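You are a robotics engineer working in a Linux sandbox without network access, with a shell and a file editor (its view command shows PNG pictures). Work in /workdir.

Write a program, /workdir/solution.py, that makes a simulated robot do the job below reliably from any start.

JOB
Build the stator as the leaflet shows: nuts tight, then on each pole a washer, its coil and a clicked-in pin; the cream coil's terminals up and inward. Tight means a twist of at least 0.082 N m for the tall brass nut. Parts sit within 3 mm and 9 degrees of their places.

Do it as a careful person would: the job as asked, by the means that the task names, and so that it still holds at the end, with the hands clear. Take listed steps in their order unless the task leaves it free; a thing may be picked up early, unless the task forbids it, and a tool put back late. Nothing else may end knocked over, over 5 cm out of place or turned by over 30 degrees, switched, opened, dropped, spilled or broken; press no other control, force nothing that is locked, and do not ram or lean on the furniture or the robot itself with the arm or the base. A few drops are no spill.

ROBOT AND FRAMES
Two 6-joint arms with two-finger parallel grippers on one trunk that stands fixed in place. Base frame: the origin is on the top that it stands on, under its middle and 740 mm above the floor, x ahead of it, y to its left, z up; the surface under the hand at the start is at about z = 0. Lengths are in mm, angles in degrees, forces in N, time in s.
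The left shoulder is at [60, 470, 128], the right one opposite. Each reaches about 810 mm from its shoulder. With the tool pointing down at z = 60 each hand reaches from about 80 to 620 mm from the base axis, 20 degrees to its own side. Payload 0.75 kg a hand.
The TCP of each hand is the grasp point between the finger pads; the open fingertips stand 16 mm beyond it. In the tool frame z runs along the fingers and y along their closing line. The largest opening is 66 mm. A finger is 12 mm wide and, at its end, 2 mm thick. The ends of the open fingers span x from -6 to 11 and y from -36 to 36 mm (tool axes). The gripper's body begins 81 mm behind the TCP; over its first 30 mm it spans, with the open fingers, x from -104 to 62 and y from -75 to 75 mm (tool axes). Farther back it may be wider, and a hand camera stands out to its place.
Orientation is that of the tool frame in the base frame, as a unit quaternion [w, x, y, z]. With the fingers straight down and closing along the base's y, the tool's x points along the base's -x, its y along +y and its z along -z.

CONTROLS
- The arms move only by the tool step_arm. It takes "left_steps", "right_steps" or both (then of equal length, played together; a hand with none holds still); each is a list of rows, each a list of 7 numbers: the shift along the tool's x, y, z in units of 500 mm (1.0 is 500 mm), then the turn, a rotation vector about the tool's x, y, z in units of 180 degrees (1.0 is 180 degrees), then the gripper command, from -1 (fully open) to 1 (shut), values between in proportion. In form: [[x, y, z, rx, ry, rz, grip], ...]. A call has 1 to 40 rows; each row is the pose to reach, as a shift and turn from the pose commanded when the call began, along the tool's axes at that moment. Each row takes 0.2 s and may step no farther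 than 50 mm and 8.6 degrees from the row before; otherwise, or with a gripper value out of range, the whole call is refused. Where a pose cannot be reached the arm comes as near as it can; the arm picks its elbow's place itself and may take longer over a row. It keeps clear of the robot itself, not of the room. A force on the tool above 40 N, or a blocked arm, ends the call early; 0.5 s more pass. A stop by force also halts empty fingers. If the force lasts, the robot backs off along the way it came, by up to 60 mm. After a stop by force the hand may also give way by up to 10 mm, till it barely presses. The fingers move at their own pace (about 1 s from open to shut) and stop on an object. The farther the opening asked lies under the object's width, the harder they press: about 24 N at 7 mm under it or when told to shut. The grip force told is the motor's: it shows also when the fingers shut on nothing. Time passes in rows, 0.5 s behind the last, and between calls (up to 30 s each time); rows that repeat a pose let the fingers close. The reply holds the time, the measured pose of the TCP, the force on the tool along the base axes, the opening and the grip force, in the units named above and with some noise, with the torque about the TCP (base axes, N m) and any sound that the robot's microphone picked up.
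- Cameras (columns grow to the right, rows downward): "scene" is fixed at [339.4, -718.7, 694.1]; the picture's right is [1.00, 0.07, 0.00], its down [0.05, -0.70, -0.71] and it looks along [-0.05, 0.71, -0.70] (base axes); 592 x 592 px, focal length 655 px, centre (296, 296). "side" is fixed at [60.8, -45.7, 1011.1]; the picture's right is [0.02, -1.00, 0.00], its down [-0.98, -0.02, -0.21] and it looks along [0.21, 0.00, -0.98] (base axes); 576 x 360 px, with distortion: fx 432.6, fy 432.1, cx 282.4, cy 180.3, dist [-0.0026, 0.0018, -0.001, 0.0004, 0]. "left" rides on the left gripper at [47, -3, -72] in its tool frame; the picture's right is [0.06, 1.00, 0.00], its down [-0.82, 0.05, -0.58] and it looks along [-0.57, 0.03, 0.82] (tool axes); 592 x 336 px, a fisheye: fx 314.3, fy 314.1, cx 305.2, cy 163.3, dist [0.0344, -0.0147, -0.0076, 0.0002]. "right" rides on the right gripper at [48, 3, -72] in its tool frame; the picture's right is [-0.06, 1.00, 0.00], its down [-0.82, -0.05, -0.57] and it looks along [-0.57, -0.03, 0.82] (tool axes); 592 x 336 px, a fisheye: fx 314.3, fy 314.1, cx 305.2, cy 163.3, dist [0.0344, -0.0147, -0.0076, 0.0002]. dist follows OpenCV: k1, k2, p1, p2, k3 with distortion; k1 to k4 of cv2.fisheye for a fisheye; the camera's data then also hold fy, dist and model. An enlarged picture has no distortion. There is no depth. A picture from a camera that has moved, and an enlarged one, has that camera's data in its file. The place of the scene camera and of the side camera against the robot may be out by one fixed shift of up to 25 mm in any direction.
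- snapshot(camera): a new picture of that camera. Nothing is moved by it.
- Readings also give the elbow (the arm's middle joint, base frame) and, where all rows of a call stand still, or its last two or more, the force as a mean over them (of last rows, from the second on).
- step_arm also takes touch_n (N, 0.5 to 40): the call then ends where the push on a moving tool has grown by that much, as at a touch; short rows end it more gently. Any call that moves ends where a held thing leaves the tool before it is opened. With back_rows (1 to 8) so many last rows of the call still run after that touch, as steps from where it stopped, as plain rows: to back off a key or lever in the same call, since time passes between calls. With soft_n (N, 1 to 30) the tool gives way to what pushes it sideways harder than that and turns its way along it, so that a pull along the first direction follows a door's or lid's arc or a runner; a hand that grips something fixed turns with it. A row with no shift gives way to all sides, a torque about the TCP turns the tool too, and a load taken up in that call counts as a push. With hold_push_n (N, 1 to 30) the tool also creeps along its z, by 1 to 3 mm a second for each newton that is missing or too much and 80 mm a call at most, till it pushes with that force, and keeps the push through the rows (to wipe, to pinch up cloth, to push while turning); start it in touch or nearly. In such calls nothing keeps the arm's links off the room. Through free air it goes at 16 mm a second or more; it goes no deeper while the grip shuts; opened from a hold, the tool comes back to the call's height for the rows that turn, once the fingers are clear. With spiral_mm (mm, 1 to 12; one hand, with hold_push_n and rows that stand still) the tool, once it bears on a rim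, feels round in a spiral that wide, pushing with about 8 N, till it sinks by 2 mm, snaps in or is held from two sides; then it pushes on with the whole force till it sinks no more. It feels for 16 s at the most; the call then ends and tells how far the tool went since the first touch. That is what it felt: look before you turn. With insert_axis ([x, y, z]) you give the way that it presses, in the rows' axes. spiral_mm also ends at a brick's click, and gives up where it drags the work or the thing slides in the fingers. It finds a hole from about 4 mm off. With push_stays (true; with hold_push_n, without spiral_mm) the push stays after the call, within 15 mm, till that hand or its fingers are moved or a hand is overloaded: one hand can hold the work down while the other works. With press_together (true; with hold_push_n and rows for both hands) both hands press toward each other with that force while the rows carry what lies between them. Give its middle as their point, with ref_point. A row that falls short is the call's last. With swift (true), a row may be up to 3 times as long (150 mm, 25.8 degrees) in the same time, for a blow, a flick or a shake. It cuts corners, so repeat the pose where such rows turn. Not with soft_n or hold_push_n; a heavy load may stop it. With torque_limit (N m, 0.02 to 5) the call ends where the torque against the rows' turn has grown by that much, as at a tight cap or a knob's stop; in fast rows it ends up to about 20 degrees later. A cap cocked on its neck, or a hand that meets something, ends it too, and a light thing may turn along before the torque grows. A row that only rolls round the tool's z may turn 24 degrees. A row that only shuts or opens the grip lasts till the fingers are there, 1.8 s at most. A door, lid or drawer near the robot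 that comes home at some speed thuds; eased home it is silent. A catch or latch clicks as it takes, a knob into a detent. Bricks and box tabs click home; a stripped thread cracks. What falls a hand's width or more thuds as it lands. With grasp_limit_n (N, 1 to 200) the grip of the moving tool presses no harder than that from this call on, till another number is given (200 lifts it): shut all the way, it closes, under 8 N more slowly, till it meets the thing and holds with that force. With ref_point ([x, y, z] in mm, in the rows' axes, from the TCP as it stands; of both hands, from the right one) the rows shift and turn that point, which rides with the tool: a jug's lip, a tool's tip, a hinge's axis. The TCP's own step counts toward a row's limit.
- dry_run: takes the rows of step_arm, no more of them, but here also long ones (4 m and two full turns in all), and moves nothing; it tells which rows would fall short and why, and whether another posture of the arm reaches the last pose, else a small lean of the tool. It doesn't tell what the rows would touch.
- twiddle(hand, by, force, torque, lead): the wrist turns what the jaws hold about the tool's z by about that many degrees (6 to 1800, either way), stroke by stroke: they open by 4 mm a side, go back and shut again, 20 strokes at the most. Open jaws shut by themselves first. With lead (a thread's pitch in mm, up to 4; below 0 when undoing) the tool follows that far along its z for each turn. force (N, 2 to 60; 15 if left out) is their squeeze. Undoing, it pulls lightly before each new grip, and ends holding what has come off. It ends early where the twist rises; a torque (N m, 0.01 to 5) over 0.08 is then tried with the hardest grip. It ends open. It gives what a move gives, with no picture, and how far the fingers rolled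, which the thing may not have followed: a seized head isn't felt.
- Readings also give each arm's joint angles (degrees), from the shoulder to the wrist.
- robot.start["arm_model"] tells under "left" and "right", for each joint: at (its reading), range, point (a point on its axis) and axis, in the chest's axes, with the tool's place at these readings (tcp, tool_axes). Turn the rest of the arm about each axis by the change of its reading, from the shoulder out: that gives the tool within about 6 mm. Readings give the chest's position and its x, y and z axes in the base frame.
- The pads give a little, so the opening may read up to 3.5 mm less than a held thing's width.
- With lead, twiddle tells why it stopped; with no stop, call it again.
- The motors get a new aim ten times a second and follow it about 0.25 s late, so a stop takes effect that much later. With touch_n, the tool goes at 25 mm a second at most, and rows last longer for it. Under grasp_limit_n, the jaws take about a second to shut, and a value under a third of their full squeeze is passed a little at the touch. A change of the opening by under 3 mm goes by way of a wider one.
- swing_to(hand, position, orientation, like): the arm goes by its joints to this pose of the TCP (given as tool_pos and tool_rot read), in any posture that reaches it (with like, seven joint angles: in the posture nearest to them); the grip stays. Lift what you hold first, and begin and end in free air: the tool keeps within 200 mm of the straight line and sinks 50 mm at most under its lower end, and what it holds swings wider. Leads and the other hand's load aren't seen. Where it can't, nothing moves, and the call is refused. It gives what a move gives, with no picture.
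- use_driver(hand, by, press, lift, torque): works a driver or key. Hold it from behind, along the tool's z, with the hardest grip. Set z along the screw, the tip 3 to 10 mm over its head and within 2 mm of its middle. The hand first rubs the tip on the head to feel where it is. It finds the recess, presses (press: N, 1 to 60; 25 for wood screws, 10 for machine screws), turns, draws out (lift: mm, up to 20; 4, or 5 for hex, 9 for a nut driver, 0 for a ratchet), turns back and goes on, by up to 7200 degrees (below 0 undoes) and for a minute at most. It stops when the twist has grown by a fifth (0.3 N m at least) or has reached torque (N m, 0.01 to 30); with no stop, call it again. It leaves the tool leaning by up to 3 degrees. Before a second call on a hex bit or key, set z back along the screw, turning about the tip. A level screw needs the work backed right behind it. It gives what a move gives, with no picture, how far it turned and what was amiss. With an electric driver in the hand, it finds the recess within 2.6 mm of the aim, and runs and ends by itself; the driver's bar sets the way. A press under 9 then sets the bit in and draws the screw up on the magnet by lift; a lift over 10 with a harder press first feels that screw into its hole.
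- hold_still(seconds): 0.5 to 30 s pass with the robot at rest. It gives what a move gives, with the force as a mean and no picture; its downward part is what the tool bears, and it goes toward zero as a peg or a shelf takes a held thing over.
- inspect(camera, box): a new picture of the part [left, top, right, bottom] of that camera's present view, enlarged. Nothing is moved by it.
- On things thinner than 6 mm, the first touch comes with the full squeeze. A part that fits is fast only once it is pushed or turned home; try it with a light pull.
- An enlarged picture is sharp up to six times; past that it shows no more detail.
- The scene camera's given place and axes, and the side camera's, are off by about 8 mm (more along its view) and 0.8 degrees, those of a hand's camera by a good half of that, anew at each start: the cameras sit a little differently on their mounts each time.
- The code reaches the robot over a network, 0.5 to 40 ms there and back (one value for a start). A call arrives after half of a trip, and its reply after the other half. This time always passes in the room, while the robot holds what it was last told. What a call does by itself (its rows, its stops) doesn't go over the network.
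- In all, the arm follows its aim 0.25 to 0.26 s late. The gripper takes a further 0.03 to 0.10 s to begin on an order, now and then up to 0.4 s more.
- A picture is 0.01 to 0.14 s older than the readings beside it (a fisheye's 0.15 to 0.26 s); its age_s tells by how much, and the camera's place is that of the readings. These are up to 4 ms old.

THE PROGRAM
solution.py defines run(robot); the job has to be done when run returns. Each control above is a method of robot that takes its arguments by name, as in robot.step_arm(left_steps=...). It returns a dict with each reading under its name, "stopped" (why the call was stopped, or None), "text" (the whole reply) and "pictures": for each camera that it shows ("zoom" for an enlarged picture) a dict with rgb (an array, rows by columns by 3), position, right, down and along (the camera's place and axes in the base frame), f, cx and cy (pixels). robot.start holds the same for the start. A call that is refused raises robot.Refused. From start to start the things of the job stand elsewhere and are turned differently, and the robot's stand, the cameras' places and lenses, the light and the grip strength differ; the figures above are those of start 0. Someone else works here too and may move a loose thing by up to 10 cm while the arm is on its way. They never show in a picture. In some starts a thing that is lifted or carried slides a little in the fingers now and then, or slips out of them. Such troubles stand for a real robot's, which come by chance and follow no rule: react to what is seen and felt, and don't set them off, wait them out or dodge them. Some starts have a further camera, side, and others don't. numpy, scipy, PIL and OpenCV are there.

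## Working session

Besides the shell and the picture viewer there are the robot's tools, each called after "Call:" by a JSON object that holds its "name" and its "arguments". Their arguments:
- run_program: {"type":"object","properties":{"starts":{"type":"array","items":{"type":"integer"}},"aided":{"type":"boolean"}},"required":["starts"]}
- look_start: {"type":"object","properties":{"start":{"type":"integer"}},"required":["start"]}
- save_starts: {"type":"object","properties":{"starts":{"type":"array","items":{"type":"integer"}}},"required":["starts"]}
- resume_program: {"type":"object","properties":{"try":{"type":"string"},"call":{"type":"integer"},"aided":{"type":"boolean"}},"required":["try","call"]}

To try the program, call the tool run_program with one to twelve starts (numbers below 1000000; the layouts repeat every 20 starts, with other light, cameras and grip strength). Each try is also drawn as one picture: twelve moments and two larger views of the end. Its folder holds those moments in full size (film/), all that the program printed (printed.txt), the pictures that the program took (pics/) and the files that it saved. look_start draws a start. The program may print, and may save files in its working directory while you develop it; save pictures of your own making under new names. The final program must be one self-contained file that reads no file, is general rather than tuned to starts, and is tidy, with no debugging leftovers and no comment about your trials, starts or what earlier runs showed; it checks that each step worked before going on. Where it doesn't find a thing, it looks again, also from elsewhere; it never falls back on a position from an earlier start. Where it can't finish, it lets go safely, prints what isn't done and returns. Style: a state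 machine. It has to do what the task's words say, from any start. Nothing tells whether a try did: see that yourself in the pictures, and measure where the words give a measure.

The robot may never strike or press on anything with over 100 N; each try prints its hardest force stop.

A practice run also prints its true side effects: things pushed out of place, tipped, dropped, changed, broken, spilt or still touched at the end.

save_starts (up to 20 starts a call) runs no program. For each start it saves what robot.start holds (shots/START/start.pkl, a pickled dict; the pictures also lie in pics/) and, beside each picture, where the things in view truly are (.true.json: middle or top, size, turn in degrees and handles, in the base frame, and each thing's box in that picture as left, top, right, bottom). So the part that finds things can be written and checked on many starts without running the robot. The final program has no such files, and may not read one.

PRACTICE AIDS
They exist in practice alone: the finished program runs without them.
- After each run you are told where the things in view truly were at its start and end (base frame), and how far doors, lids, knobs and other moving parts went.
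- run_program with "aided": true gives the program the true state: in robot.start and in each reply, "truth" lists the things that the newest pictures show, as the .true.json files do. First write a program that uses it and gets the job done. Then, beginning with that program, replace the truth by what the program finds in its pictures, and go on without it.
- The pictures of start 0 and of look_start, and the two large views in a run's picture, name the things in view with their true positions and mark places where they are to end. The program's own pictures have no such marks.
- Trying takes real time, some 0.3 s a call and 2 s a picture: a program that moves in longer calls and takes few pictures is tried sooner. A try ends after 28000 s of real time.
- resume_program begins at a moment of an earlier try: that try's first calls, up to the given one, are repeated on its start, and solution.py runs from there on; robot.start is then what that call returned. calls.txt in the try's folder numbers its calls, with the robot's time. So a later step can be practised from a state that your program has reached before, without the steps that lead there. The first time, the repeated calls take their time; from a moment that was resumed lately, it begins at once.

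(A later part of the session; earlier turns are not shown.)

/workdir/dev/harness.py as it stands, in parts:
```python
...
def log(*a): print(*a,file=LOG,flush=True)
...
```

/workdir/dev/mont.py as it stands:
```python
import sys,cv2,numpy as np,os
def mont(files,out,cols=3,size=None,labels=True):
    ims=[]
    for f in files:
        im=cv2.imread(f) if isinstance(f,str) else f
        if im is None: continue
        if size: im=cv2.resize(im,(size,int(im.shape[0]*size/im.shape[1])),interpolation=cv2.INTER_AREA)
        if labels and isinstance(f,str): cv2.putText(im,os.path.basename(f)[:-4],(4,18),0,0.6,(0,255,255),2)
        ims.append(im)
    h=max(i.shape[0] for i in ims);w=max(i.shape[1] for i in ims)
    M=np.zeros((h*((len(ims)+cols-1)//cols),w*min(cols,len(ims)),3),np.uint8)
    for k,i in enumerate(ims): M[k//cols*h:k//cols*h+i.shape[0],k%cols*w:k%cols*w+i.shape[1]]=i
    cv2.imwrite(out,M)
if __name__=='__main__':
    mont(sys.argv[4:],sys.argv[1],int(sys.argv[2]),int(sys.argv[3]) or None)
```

View /tmp/m.png

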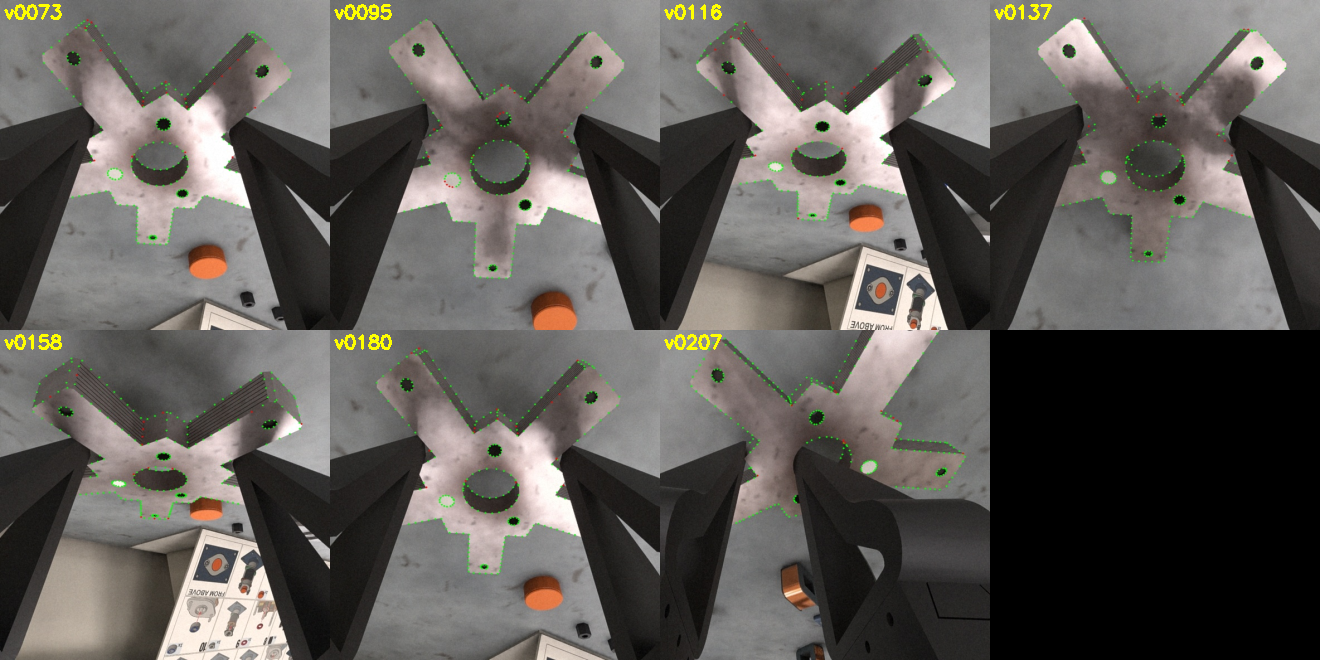

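```bash
cd /workdir; f(){ sed -n "/^#$2 .*FETCH/,/^#$3 .*PLAN/p" runs/029_start$1/log.txt | grep -v 'PLAN\|RELEASE\|CHECK\|settle True\|base q0.[6-9]\| PUSH' | cut -c1-135; echo; }; f 5 576 662; f 17 591 684 | head -24; f 5 865 1000
```

```text
#576 t911 cpu80 FETCH washer left (254,-51) seat-36 lean8 try1 miss0
   examine v578 q0.96 n139/1 [ 1.99  1.44 -0.03  0.18  1.74  0.59] z 18.5
#587 t928 cpu81 CARRY washer left (256,-53) seat-36 lean7 try1 miss0
   load v589 q0.98 n166/1 [ 0.47 -0.06  0.48  0.03 -0.18 -0.09] w 34.0
#589 t932 cpu81 ENTER 
   load v591 q0.64 n166/2 [-0.17 -0.02  0.25 -0.05  0.26 -0.06] w 34.0
   slide_on 30.7 -> 22.1 [22.11  0.14  0.36  0.03  0.02  0.07] F [-2.1  2.5 -1.1]
   slide_on 22.1 -> 8.2 [ 8.18  0.57  0.65 -0.02  0.09  0.13] F [ 1.2 -1.5 -1.2]
   onseat v608 q0.90 n153/1 True [ 8.72  0.31  8.72  0.98 -1.26  0.01  0.22  0.22] 
#608 t958 cpu82 FETCH washer left (389,33) seat-36 lean1 try2 miss0
   onseat v610 q0.92 n164/1 True [ 8.57  0.25  8.57  0.96 -1.05 -0.04  0.15  0.2 ] 
   slide_on 8.4 -> 3.3 [ 3.3   1.25 -0.74 -0.08 -0.99 -0.42] F [ 11.2 -12.6  -0.7]
   onseat v622 q0.90 n125/1 True [ 3.09  0.51  3.09  0.42 -1.16  0.16  0.4  -0.32] 
#622 t976 cpu83 FETCH washer left (384,36) seat-36 lean7 try3 miss0
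   onseat v624 q0.92 n92/1 True [ 3.19  0.4   3.19  0.44 -1.    0.23 -0.28 -0.29] 
#632 t990 cpu84 FETCH washer left (384,36) seat-36 lean0 try4 miss0
   onseat v634 q0.89 n138/1 True [ 3.09  0.46  3.09  0.42 -1.14  0.12  0.29 -0.36] 
   slide_on 3.6 -> 2.8 [ 2.75  0.69 -0.98 -0.05 -0.82 -0.4 ] F [  8.3 -10.1  -5.7]
   onseat v646 q0.89 n105/1 True [ 2.92  0.68  2.92  0.42 -1.07  0.18 -0.15 -0.66] 
#646 t1007 cpu85 FETCH washer left (384,36) seat-36 lean0 try5 miss0
   onseat v649 q0.93 n164/1 True [ 2.84  0.82  2.84  0.39 -0.6  -0.05 -0.31 -0.76] 
   slide_on 3.0 -> 2.3 [ 2.26  1.08 -0.38 -0.2  -0.83 -0.36] F [ 6.2 -5.8 -6.8]
   onseat v662 q0.92 n158/1 True [ 1.99  0.28  1.99  1.01 -0.58 -0.05 -0.28  0.06] done

#591 t936 cpu79 FETCH washer right (255,-266) seat36 lean5 try1 miss0
   examine v593 q0.93 n139/1 [ 1.33  0.52  0.28 -0.48 -2.16  0.16] z 18.7
#599 t953 cpu79 CARRY washer right (255,-265) seat36 lean7 try1 miss0
   load v601 q0.97 n165/1 [ 0.2   0.01  0.41  0.58 -0.04 -0.2 ] w 33.9
#601 t957 cpu79 ENTER 
   load v603 q0.77 n165/1 [ 0.02 -0.08 -0.05 -0.07  0.31 -0.03] w 33.9
   slide_on 30.4 -> 23.0 [22.96 -0.37 -0.13 -0.   -0.13  0.16] F [-0.4 -0.6  0.7]
   slide_on 23.0 -> 9.0 [ 8.99 -0.1   0.08  0.17 -0.58  0.17] F [ 7.3  8.9 -1.1]
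   onseat v613 q0.95 n145/1 True [ 8.3   0.43  8.3  -0.27 -1.22 -0.05  0.17  0.4 ] 
#613 t973 cpu80 FETCH washer right (384,-32) seat36 lean0 try2 miss0
   onseat v615 q0.93 n145/1 True [ 8.21  0.38  8.21 -0.26 -1.12 -0.07  0.05  0.38] 
   slide_on 8.0 -> 2.2 [ 2.23 -0.81 -0.98  0.17 -0.71  0.18] F [10.2 12.2 -3. ]
   onseat v629 q0.90 n110/1 True [ 2.69  0.49  2.69 -0.26 -1.01  0.17 -0.45  0.18] 
#629 t993 cpu81 FETCH washer right (380,-35) seat36 lean8 try3 miss0
   onseat v631 q0.95 n84/1 True [ 2.67  0.21  2.67 -0.27 -1.06  0.11 -0.08  0.2 ] 
#640 t1009 cpu82 FETCH washer right (379,-35) seat36 lean0 try4 miss0
   onseat v642 q0.92 n109/1 True [ 2.63  0.26  2.63 -0.27 -1.04  0.09 -0.21  0.16] 
   slide_on 3.9 -> 4.0 [ 4.01  0.82 -0.95  0.31 -1.34  0.34] F [10.1 11.6 -4. ]
   onseat v657 q0.85 n104/1 True [ 2.38  0.29  2.38  0.58 -1.08  0.04 -0.28  0.05] 
#657 t1030 cpu84 FETCH washer right (379,-34) seat36 lean0 try5 miss0
   onseat v660 q0.83 n142/1 True [ 2.32  0.17  2.32  0.6  -0.49  0.31 -0.17 -0.  ] 
#668 t1050 cpu85 FETCH washer right (379,-34) seat36 lean8 try6 miss0
   onseat v671 q0.90 n92/1 True [ 2.43  0.27  2.43  0.61 -1.07  0.19 -0.26  0.06] 
   slide_on 3.0 -> 3.0 [ 2.97 -0.5  -0.35  0.14 -1.01  0.29] F [ 9.3 11.5 -5.2]
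#865 t1361 cpu119 FETCH pin right (312,-264) seat-36 lean14 try1 miss0
   examine v868 q0.86 n287/1 [0.9  1.34 0.92 0.84 0.7  6.98] z 12.2
#880 t1392 cpu119 CARRY pin right (311,-262) seat-36 lean15 try1 miss0
   load v882 q0.89 n158/1 [-0.15  0.39  0.5  -0.01 -0.56  0.06] w 10.2
#882 t1397 cpu120 ENTER 
   load v884 q0.79 n160/1 [-0.12  0.11  0.11 -0.02  0.45  0.03] w 10.2
   slide_on 8.4 -> 7.7 [ 0.16 -0.36  7.66  0.25 -0.1   0.1 ] F [2.  2.2 3.1]
   slide_on 7.7 -> 7.7 [ 0.16 -0.36  7.66  0.25 -0.1   0.1 ] F [2.  2.2 3.1]
   onseat v900 q0.90 n266/1 True [ 6.09  2.71  0.06 -0.25  6.09  2.42  1.23  0.03] 
#900 t1421 cpu121 FETCH pin left (403,20) seat-36 lean7 try2 miss0
   onseat v905 q0.90 n264/1 True [6.68 2.42 0.49 0.47 6.68 2.13 1.15 0.21] 
   slide_on 6.7 -> 5.7 [ 0.89  1.11  5.67 -0.01 -0.44 -0.1 ] F [-0.3  1.7  2.7]
   base q0.19 n48/2 [0. 0. 0. 0. 0. 0.]
   onseat v918 q0.87 n265/1 True [ 5.04  1.9   0.73  1.09  5.04 -0.4   1.85 -0.09] 
#918 t1449 cpu123 FETCH pin left (403,22) seat-36 lean13 try3 miss0
   base q0.08 n34/2 [0. 0. 0. 0. 0. 0.]
   onseat v920 q0.87 n265/1 True [ 5.6   1.69  0.5   1.08  5.6  -0.35  1.65  0.02] 
   slide_on 5.7 -> 5.1 [ 0.97  0.99  5.11 -0.22 -0.27  0.11] F [-0.2  0.4  3.5]
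   base q0.09 n37/2 [0. 0. 0. 0. 0. 0.]
   onseat v936 q0.90 n265/1 True [ 5.06  2.7   0.88  1.25  5.06 -0.17  2.7   0.07] 
#936 t1473 cpu124 FETCH pin left (403,22) seat-36 lean5 try4 miss0
   onseat v939 q0.99 n260/1 True [ 5.13  3.    0.47  0.02  5.13 -0.22  2.99 -0.16] 
   slide_on 4.9 -> 4.7 [ 0.15  0.39  4.66 -0.23 -0.41 -0.01] F [-2.6  2.1  0. ]
   onseat v956 q1.00 n261/1 True [ 2.36  1.75 -0.1   0.23  2.36 -1.7  -0.39  0.09] 
#956 t1502 cpu126 FETCH pin left (403,22) seat-36 lean15 try5 miss0
   onseat v958 q0.98 n213/1 True [ 2.5   1.69 -0.07  0.26  2.5  -1.6  -0.55  0.  ] 
   slide_on 2.8 -> 2.4 [ 0.76  0.73  2.37 -0.03 -0.35  0.17] F [-1.7  3.1  2.5]
     #969  ['heard: snap']
   onseat v976 q0.99 n212/1 True [ 0.68  0.82  0.04  0.09  0.68 -0.81  0.14 -0.  ] done
#976 t1527 cpu131 FETCH pin right (453,-124) seat108 lean44 try1 miss0 stage(130,-106)
   examine v980 q0.99 n211/2 [  -0.54   -0.92   -0.31  -68.79 -164.5    -0.05] z 11.0
#980 t1543 cpu136 FETCH pin right (453,-125) seat36 lean30 try1 miss0
   examine v982 q0.85 n300/1 [-1.09  0.65  0.36 -0.46 -0.12  2.83] z 11.4
#992 t1568 cpu140 FETCH pin right (452,-124) seat36 lean30 try2 miss0
   examine v994 q0.25 n249/4 None None
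#994 t1578 cpu141 SEARCH 
   discover pin [996]  MISSING
   discover pin [998]  MISSING
   discover pin [1000] (450,-129,6|-0.0 q0.54) 
```

```bash
cd /workdir; for s in 2 5 10 11 12 13 14 15 16 17 18 19; do grep -h '   tighten' runs/029_start$s/log.txt | sed "s/^ *tighten/$s/; s/0\.\([0-9]\)/.\1/g" | awk '{o=$1; for(i=(NF>9?NF-8:2);i<=NF;i++) o=o" "$i; print o}'; done
```

```text
2 .103/11.2 .076/11.2 .096/11.2 .097/11.4 .122/11.4 .104/11.7 .129/11.7 [.09] False
2 .103/11.2 .108/11.4 .140/11.6 .127/11.7 .134/11.9 [.09 .1 ] True
2 .105/11.4 .098/11.4 .126/11.4 .108/11.4 .115/11.6 .116/11.7 .124/11.9 [.09] False
2 .082/11.2 .123/11.4 .156/11.6 .131/11.7 .138/11.9 [.09 .11] True
5 .110/11.2 .103/11.2 .120/11.2 .125/11.2 .142/11.2 .157/11.6 .158/11.6 [.13] True
5 .097/11.2 .124/11.2 .110/11.2 .121/11.2 .121/11.2 .127/11.2 .181/11.6 [.12] True
10 .071/11.2 .085/11.2 .108/11.2 .103/11.2 .116/11.2 .144/11.2 .171/11.2 [.13] True
10 .031/11.2 .028/11.2 .051/11.2 .014/11.2 .015/11.2 .005/11.2 .028/11.2 [.01] False
10 .094/11.2 .096/11.2 .087/11.2 .147/11.2 .137/11.2 .149/11.2 [.01 .11] True
11 .060/11.2 .080/11.2 .135/11.2 .107/11.2 .130/11.2 .124/11.2 .185/11.2 [.12] True
11 .103/11.2 .127/11.2 .158/11.2 .124/11.2 .152/11.4 .147/11.6 .146/11.7 [.12] True
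12 .104/11.2 .105/11.2 .128/11.2 .143/11.2 .145/11.2 .150/11.5 .158/11.5 [.12] True
12 .088/11.2 .048/11.2 .100/11.2 .110/11.2 .096/11.2 .095/11.2 .162/11.2 [.1] False
12 .076/11.2 .148/11.2 .134/11.2 .170/11.5 .145/11.5 [.1 .13] True
14 .105/11.3 .119/11.3 .124/11.3 .118/11.3 .132/11.7 .102/11.7 .125/12.1 [.09] False
14 .082/11.3 .106/11.3 .136/11.7 .135/11.7 .105/12.1 [.09 .11] True
14 .086/11.3 .102/11.3 .099/11.3 .085/11.3 .097/11.7 .091/11.7 .079/12.1 [.07] False
14 .091/11.3 .111/11.3 .121/11.7 .134/11.7 .115/12.1 [.07 .1 ] False
14 .095/11.3 .101/11.3 .104/11.7 .136/11.7 .114/12.1 [.07 .1 .09] False
14 .108/11.3 .147/11.7 .134/11.7 .121/12.1 [.07 .1 .09 .11] True
15 .088/11.2 .069/11.2 .107/11.2 .099/11.3 .135/11.3 .155/11.3 .161/11.6 [.13] True
15 .081/11.2 .093/11.2 .111/11.3 .131/11.3 .132/11.4 .165/11.4 .150/11.6 [.13] True
16 .078/11.0 .098/11.2 .118/11.2 .082/11.2 .083/11.2 .156/11.2 .155/11.2 [.13] True
16 .080/11.0 .066/11.0 .099/11.0 .106/11.0 .115/11.0 .164/11.0 .154/11.0 [.13] True
17 .133/11.3 .115/11.3 .144/11.6 .130/11.6 .119/11.9 .112/11.9 .147/12.2 [.11] True
17 .095/11.3 .154/11.3 .141/11.6 .142/11.6 .132/11.9 .131/11.9 .151/12.2 [.12] True
18 .086/11.3 .149/11.3 .102/11.3 .130/11.3 .129/11.5 .162/11.5 .171/11.6 [.14] True
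18 .108/11.3 .118/11.3 .136/11.3 .145/11.3 .128/11.3 .158/11.3 .154/11.5 [.13] True
19 .118/11.2 .108/11.5 .098/11.5 .149/11.5 .146/11.5 .123/11.5 .128/11.8 [.12] True
19 .086/11.2 .093/11.2 .101/11.5 .125/11.5 .128/11.5 .137/11.5 .138/11.8 [.11] True
```

```bash
cd /workdir; f(){ sed -n "/^#$2 .*FETCH/,/^#$3 .*PLAN/p" runs/029_start$1/log.txt | grep -v 'PLAN\|RELEASE\|CHECK\|settle True\|base q0.[6-9]\| PUSH\|ENTER\|CARRY' | cut -c1-135; echo; }; f 12 260 330 | head -20; f 12 670 714; f 10 1061 1122 | head -14; sed -n '/SEARCH/,/PLAN/p' runs/029_start19/log.txt | grep -v MISSING;  grep -E '^(62[5-9]|63[01]) ' runs/029_start5/trace.txt | cut -c1-110 | tail -3; grep -E '^(63[6-9]|66[5-7]) ' runs/029_start17/trace.txt | cut -c1-110;  grep -E '^(98[2-9]|99[0-2]) ' runs/029_start5/trace.txt | cut -c1-110
```

```text
#260 t457 cpu65 FETCH nut left (448,55) seat72 lean8 try2 miss0
   examine v263 q0.57 n109/3 [-0.93 -1.97  0.93 -0.58 -0.5  -6.31] z 6.1
#271 t479 cpu66 FETCH nut left (449,57) seat72 lean8 try3 miss0
   examine v273 q0.03 n128/3 None None
#273 t482 cpu67 SEARCH 
   discover nut [275] (424,86,6|1.0 q0.50) 
#275 t486 cpu67 FETCH nut left (424,86) seat72 lean7 try4 miss0
   examine v277 q0.24 n239/3 None None
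#277 t490 cpu68 SEARCH 
   discover nut [279]  MISSING
   discover nut [281]  MISSING
   discover nut [283]  MISSING
   discover nut [285]  MISSING
   discover nut [287] (424,86,6|1.0 q0.55) 
#287 t506 cpu69 FETCH nut left (424,86) seat72 lean6 try5 miss0
   examine v289 q0.30 n291/3 None None
#289 t509 cpu69 SEARCH 
   discover nut [291]  MISSING
   discover nut [293]  MISSING
   discover nut [295]  MISSING
#670 t1057 cpu92 FETCH washer right (186,-143) seat108 lean14 try1 miss0
   examine v672 q0.95 n138/1 [-1.75 -5.55 -0.24 -0.27 -0.8  -0.35] z 18.3
   load v683 q0.97 n172/1 [-0.87 -0.01  0.7   0.09 -1.09 -0.01] w 33.8
   load v685 q0.66 n171/1 [-0.37  0.01  0.54  0.1   0.68 -0.02] w 33.8
   slide_on 28.4 -> 24.3 [24.26 -0.45 -0.41 -0.03  0.16  0.22] F [2.5 2.  0.8]
   slide_on 24.3 -> 8.8 [ 8.8  -0.31 -0.1   0.01 -0.51  0.09] F [ 0.6  3.1 -0.6]
   onseat v695 q0.93 n145/1 True [ 9.36  0.21  9.36 -0.37 -1.12 -0.18  0.2   0.05] 
#695 t1097 cpu95 FETCH washer left (336,35) seat108 lean15 try2 miss0
   onseat v698 q0.91 n171/1 True [ 9.24  0.36  9.24 -0.32 -0.56  0.05 -0.36 -0.02] 
   slide_on 9.2 -> 0.3 [ 0.32  0.36 -0.29  0.19 -0.44  0.12] F [-2.3  3.8  3.1]
   onseat v711 q0.89 n169/1 True [ 0.38  0.5   0.38 -0.06 -0.95  0.02 -0.48  0.14] done
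#711 t1123 cpu96 SEARCH 
   discover washer [714] (185,-274,18|1.0 q0.70) 

#1061 t1708 cpu147 FETCH pickup right (254,-405) seat0 lean1 try1 miss0
   examine v1064 q0.35 n337/3 None None
#1064 t1717 cpu148 SEARCH 
   discover pickup [1066]  MISSING
   discover pickup [1068] (254,-407,0|1.0 q0.59) 
#1068 t1724 cpu151 FETCH pickup right (254,-407) seat0 lean0 try2 miss0
   examine v1070 q0.37 n337/3 None None
#1070 t1728 cpu152 SEARCH 
   discover pickup [1072]  MISSING
   discover pickup [1074]  MISSING
   discover pickup [1076]  MISSING
   discover pickup [1078]  MISSING
   discover pickup [1080]  MISSING
   discover pickup [1082]  MISSING
#53 t114 cpu56 SEARCH 
   discover pickup [96] (165,-200,-0|1.0 q0.80) 
#96 t246 cpu88 PLAN 
629 985.4 step_arm l 1 [378.3  30.   60.8] F [ 0.   1.4 -0.3] M 0.0 w 44.9 J6 17.0  
630 987.1 step_arm l 2 [378.9  29.2  60.9] F [ 0.9 -2.1  1.1] M 0.03 w 38.8 J6 17.0  
631 988.2 step_arm l 2 [379.  29.  61.] F [ 1.9 -2.3 -0.5] M 0.0 w 44.9 J6 17.0  
636 1003.5 step_arm r 4 [378.2 -31.2  60.1] F [-0.8 -2.2  0.4] M 0.02 w 44.9 J6 17.2  
637 1004.2 step_arm r 1 [377.6 -31.8  59.9] F [-1.1  0.  -0.6] M 0.02 w 44.9 J6 17.2  
638 1005.3 step_arm r 2 [377.9 -31.7  60. ] F [ 0.2 -1.   0.5] M 0.03 w 40.3 J6 17.4  
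639 1006.4 step_arm r 2 [378.  -31.1  61.1] F [-0.5 -3.1 -0.9] M 0.03 w 44.4 J6 17.4  
665 1045.7 step_arm r 1 [374.7 -33.   59.3] F [3.3 3.5 2. ] M 0.0 w 44.9 J6 -164.2  
666 1046.9 step_arm r 2 [375.1 -33.5  59.2] F [-1.2 -2.7 -5.5] M 0.03 w 39.4 J6 -164.2  
667 1047.8 step_arm r 2 [373.8 -32.   59.2] F [-1.3 -0.4 -1.9] M 0.05 w 44.1 J6 -164.4  
983 1554.8 step_arm r 2 [ 445.4 -123.5   67.6] F [1.8 3.5 0.6] M -0.08 w 22.1 J6 97.5  
984 1556.2 step_arm r 4 [ 443.5 -120.7   61.5] F [ 1.4  2.3 -0.3] M -0.02 w 22.1 J6 95.8  
985 1558.1 step_arm r 7 [ 444.4 -120.3   34.8] F [ 0.9  1.6 -0.9] M 0.0 w 22.1 J6 97.9  
986 1559.4 step_arm r 4 [ 445.1 -119.6   36.9] F [0.2 1.5 0.3] M -0.04 w 22.1 J6 98.1  
987 1560.7 step_arm r 4 [ 445.5 -119.7   37.2] F [ 0.5  0.8 -0.1] M -0.09 w 22.1 J6 98.1  
988 1562.0 step_arm r 4 [ 445.8 -118.5   37.1] F [1.4 1.1 0.3] M -0.08 w 22.1 J6 98.1  
989 1562.9 step_arm r 1 [ 445.9 -118.8   37. ] F [ 1.4  1.1 -0.1] M 0.05 w 22.1 J6 98.4  
990 1564.2 step_arm r 2 [ 445.3 -119.6   36.9] F [-0.7 -1.6 -0.7] M 0.03 w 0.0 J6 98.2  
991 1565.5 step_arm r 2 [ 445.3 -119.5   36.8] F [0.9 2.  0.9] M -0.05 w 22.1 J6 98.2  
992 1567.7 step_arm r 8 [ 444.1 -122.4   69.4] F [-0.7  0.5 -0.5] M 0.0 w 22.1 J6 95.4  
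```

```bash
cd /workdir; r=runs/029_start; python3 dev/mont.py /tmp/m.png 5 300 $(ls ${r}12/v02[6-9]*.jpg | head -10) $(ls ${r}10/v10[67]*.jpg | head -5) $(ls ${r}12/v07{0,1}*.jpg | tail -5)
```

```text
ls: cannot access 'runs/029_start12/v070*.jpg': No such file or directory
```

View /tmp/m.png

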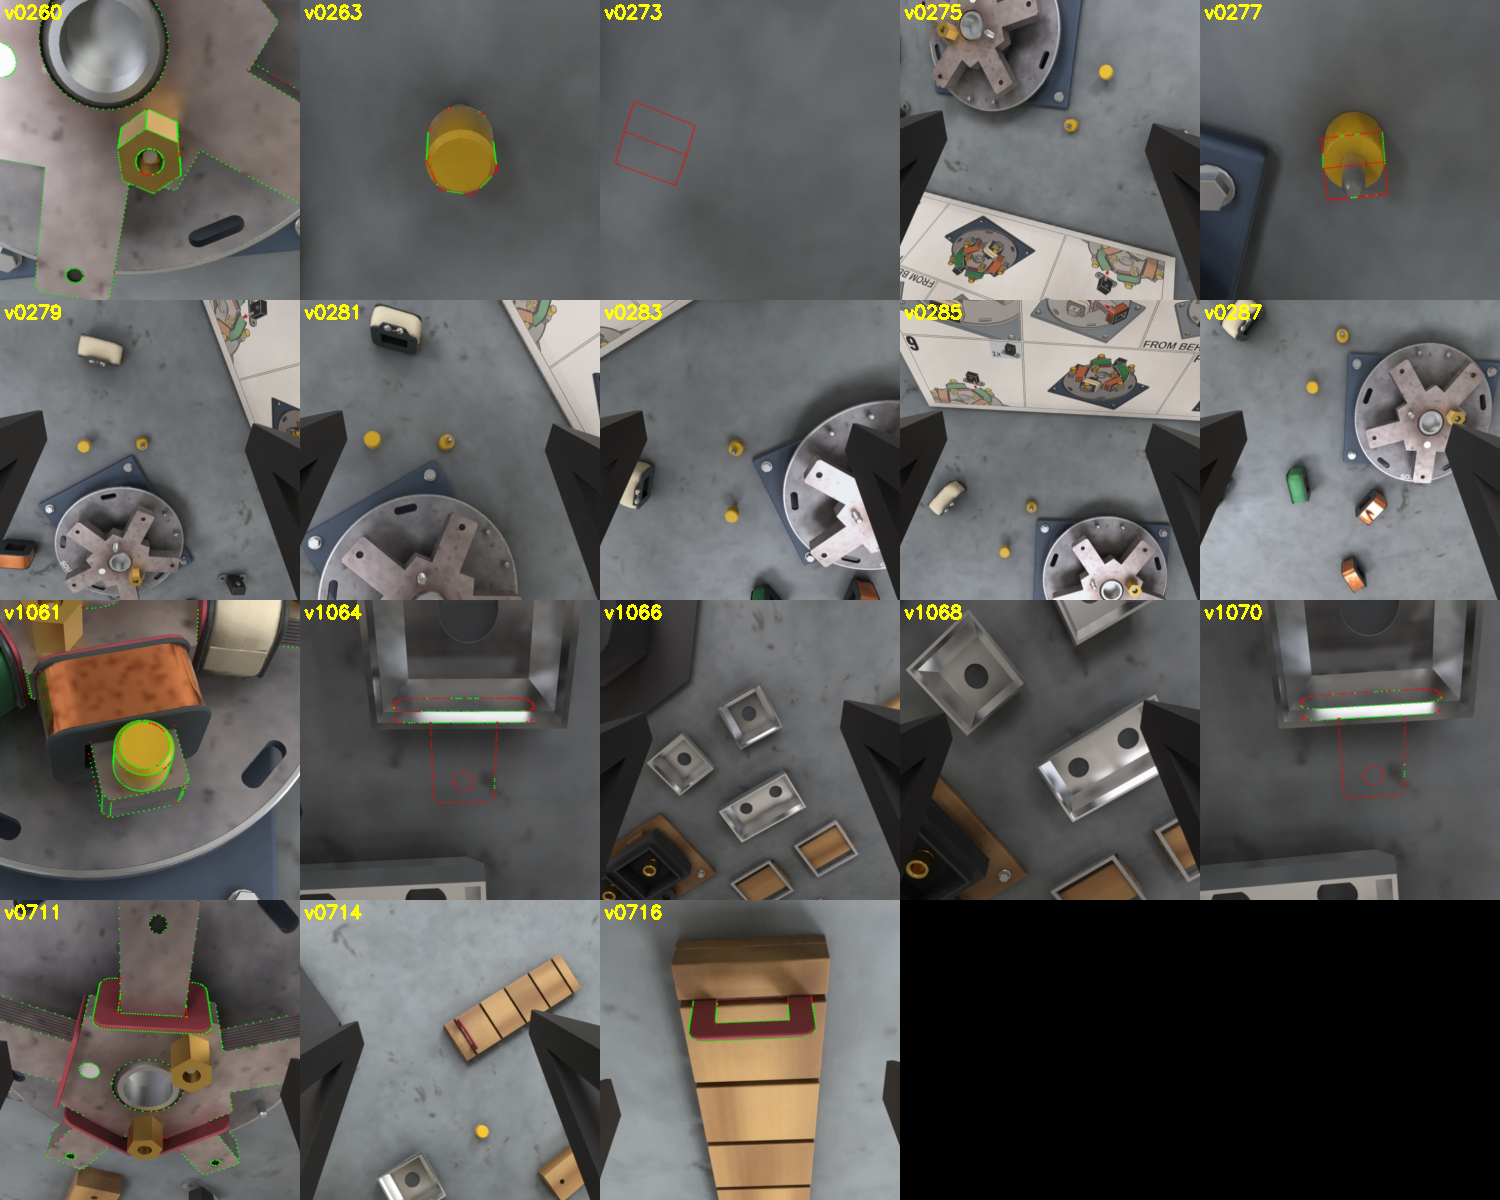

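```bash
cd /workdir; cat > dev/qs.py <<'E'
import sys,glob,re,numpy as np,collections
D=collections.defaultdict(list)
for run in sys.argv[1:]:
  for d in sorted(glob.glob(f'/workdir/runs/{run}_start*'),key=lambda d:int(d.split('start')[1])):
    s=d.split('start')[1];snaps=0
    for l in open(d+'/log.txt'):
        if m:=re.match(r'#(\d+) t\d+ cpu\d+ ([A-Z_]+) ?(\w*)',l):
            st=m[2];no=m[1]
            if st=='FETCH': k=m[3]
        if m:=re.match(r'   (examine|base|load|onseat) (v\d+ )?q(\S+) n(\d+)',l): D[m[1],k].append((float(m[3]),int(m[4]),s+':'+no))
        snaps+='heard: snap' in l
    print(s,snaps,end='; ')
print()
for key in sorted(D):
    L=sorted(D[key]);print(*key,len(L),'med %.2f'%L[len(L)//2][0],' '.join('%.2f/%d@%s'%x for x in L[:7] if x[0]<.7))
print('pin counts',sorted(x[1] for x in D['base','pin'])[::6])
E
python3 dev/qs.py 029; cat dev/lib4.py; r=runs/029_start; python3 dev/mont.py /tmp/m.png 5 300 ${r}5/v09{80,82,94,18,20}.jpg
```

```text
2 5; 5 5; 10 5; 11 5; 12 5; 13 0; 14 5; 15 5; 16 4; 17 5; 18 5; 19 5; 
base copper 45 med 0.84 
base core 25 med 0.85 
base cream 22 med 0.88 
base green 47 med 0.85 
base nut 155 med 0.91 0.69/204@10:96
base pickup 20 med 0.77 0.04/21@19:962 0.11/26@18:936 0.15/30@10:1096 0.26/54@15:942 0.40/21@12:1166 0.64/55@12:1180 0.68/62@10:1119
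base pin 130 med 0.82 0.08/34@5:918 0.09/37@5:935 0.15/36@19:918 0.19/48@5:917 0.22/38@2:963 0.59/197@16:829 0.60/40@11:920
base washer 240 med 0.90 
examine copper 22 med 0.94 
examine core 17 med 0.91 0.22/700@13:79 0.24/700@13:89
examine cream 14 med 0.77 0.04/350@16:593 0.19/439@11:621
examine green 25 med 0.92 
examine nut 29 med 0.95 0.03/128@12:271 0.06/290@5:105 0.24/239@12:275 0.30/291@12:287 0.57/109@12:260 0.58/100@12:99
examine pickup 12 med 0.91 0.35/337@10:1061 0.37/337@10:1068
examine pin 74 med 0.88 0.06/280@12:1036 0.25/249@5:992 0.56/294@2:887
examine washer 55 med 0.93 
load copper 45 med 0.83 
load core 33 med 0.92 0.20/512@13:67
load cream 22 med 0.79 0.67/294@16:608 0.69/280@15:638 0.69/294@16:606
load green 50 med 0.86 
load nut 47 med 0.96 
load pickup 20 med 0.85 
load pin 116 med 0.81 
load washer 113 med 0.96 0.58/103@15:597 0.62/171@12:730 0.63/170@10:676 0.64/166@5:589 0.65/112@15:541 0.66/171@12:683 0.66/171@15:551
onseat copper 22 med 0.87 
onseat core 11 med 0.87 
onseat cream 11 med 0.74 
onseat green 22 med 0.85 
onseat nut 131 med 0.97 0.21/291@14:300 0.24/153@14:300 0.25/223@14:300
onseat pickup 10 med 0.82 
onseat pin 75 med 0.90 0.12/265@16:874 0.17/213@16:874 0.25/224@16:874
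onseat washer 183 med 0.90 
pin counts [21, 34, 48, 100, 139, 147, 153, 156, 160, 163, 166, 169, 175, 178, 181, 186, 193, 204, 215, 223, 234, 250]
exec(open('/workdir/dev/lib3.py').read())
class Pose: pass
class Dummy:
    class Refused(Exception): pass
def ck(path):
    class U(pickle.Unpickler):
        def persistent_load(s,k): return Dummy() if k=='robot' else globals()[k[6:]] if k.startswith('class ') else State[k[6:]] if k.startswith('state ') else [x for x in KINDS if x.name==k][0]
    if not os.path.exists(path): path=sorted(glob.glob(path+'*.ck'))[-1]
    return U(open(path,'rb')).load()[1]
```

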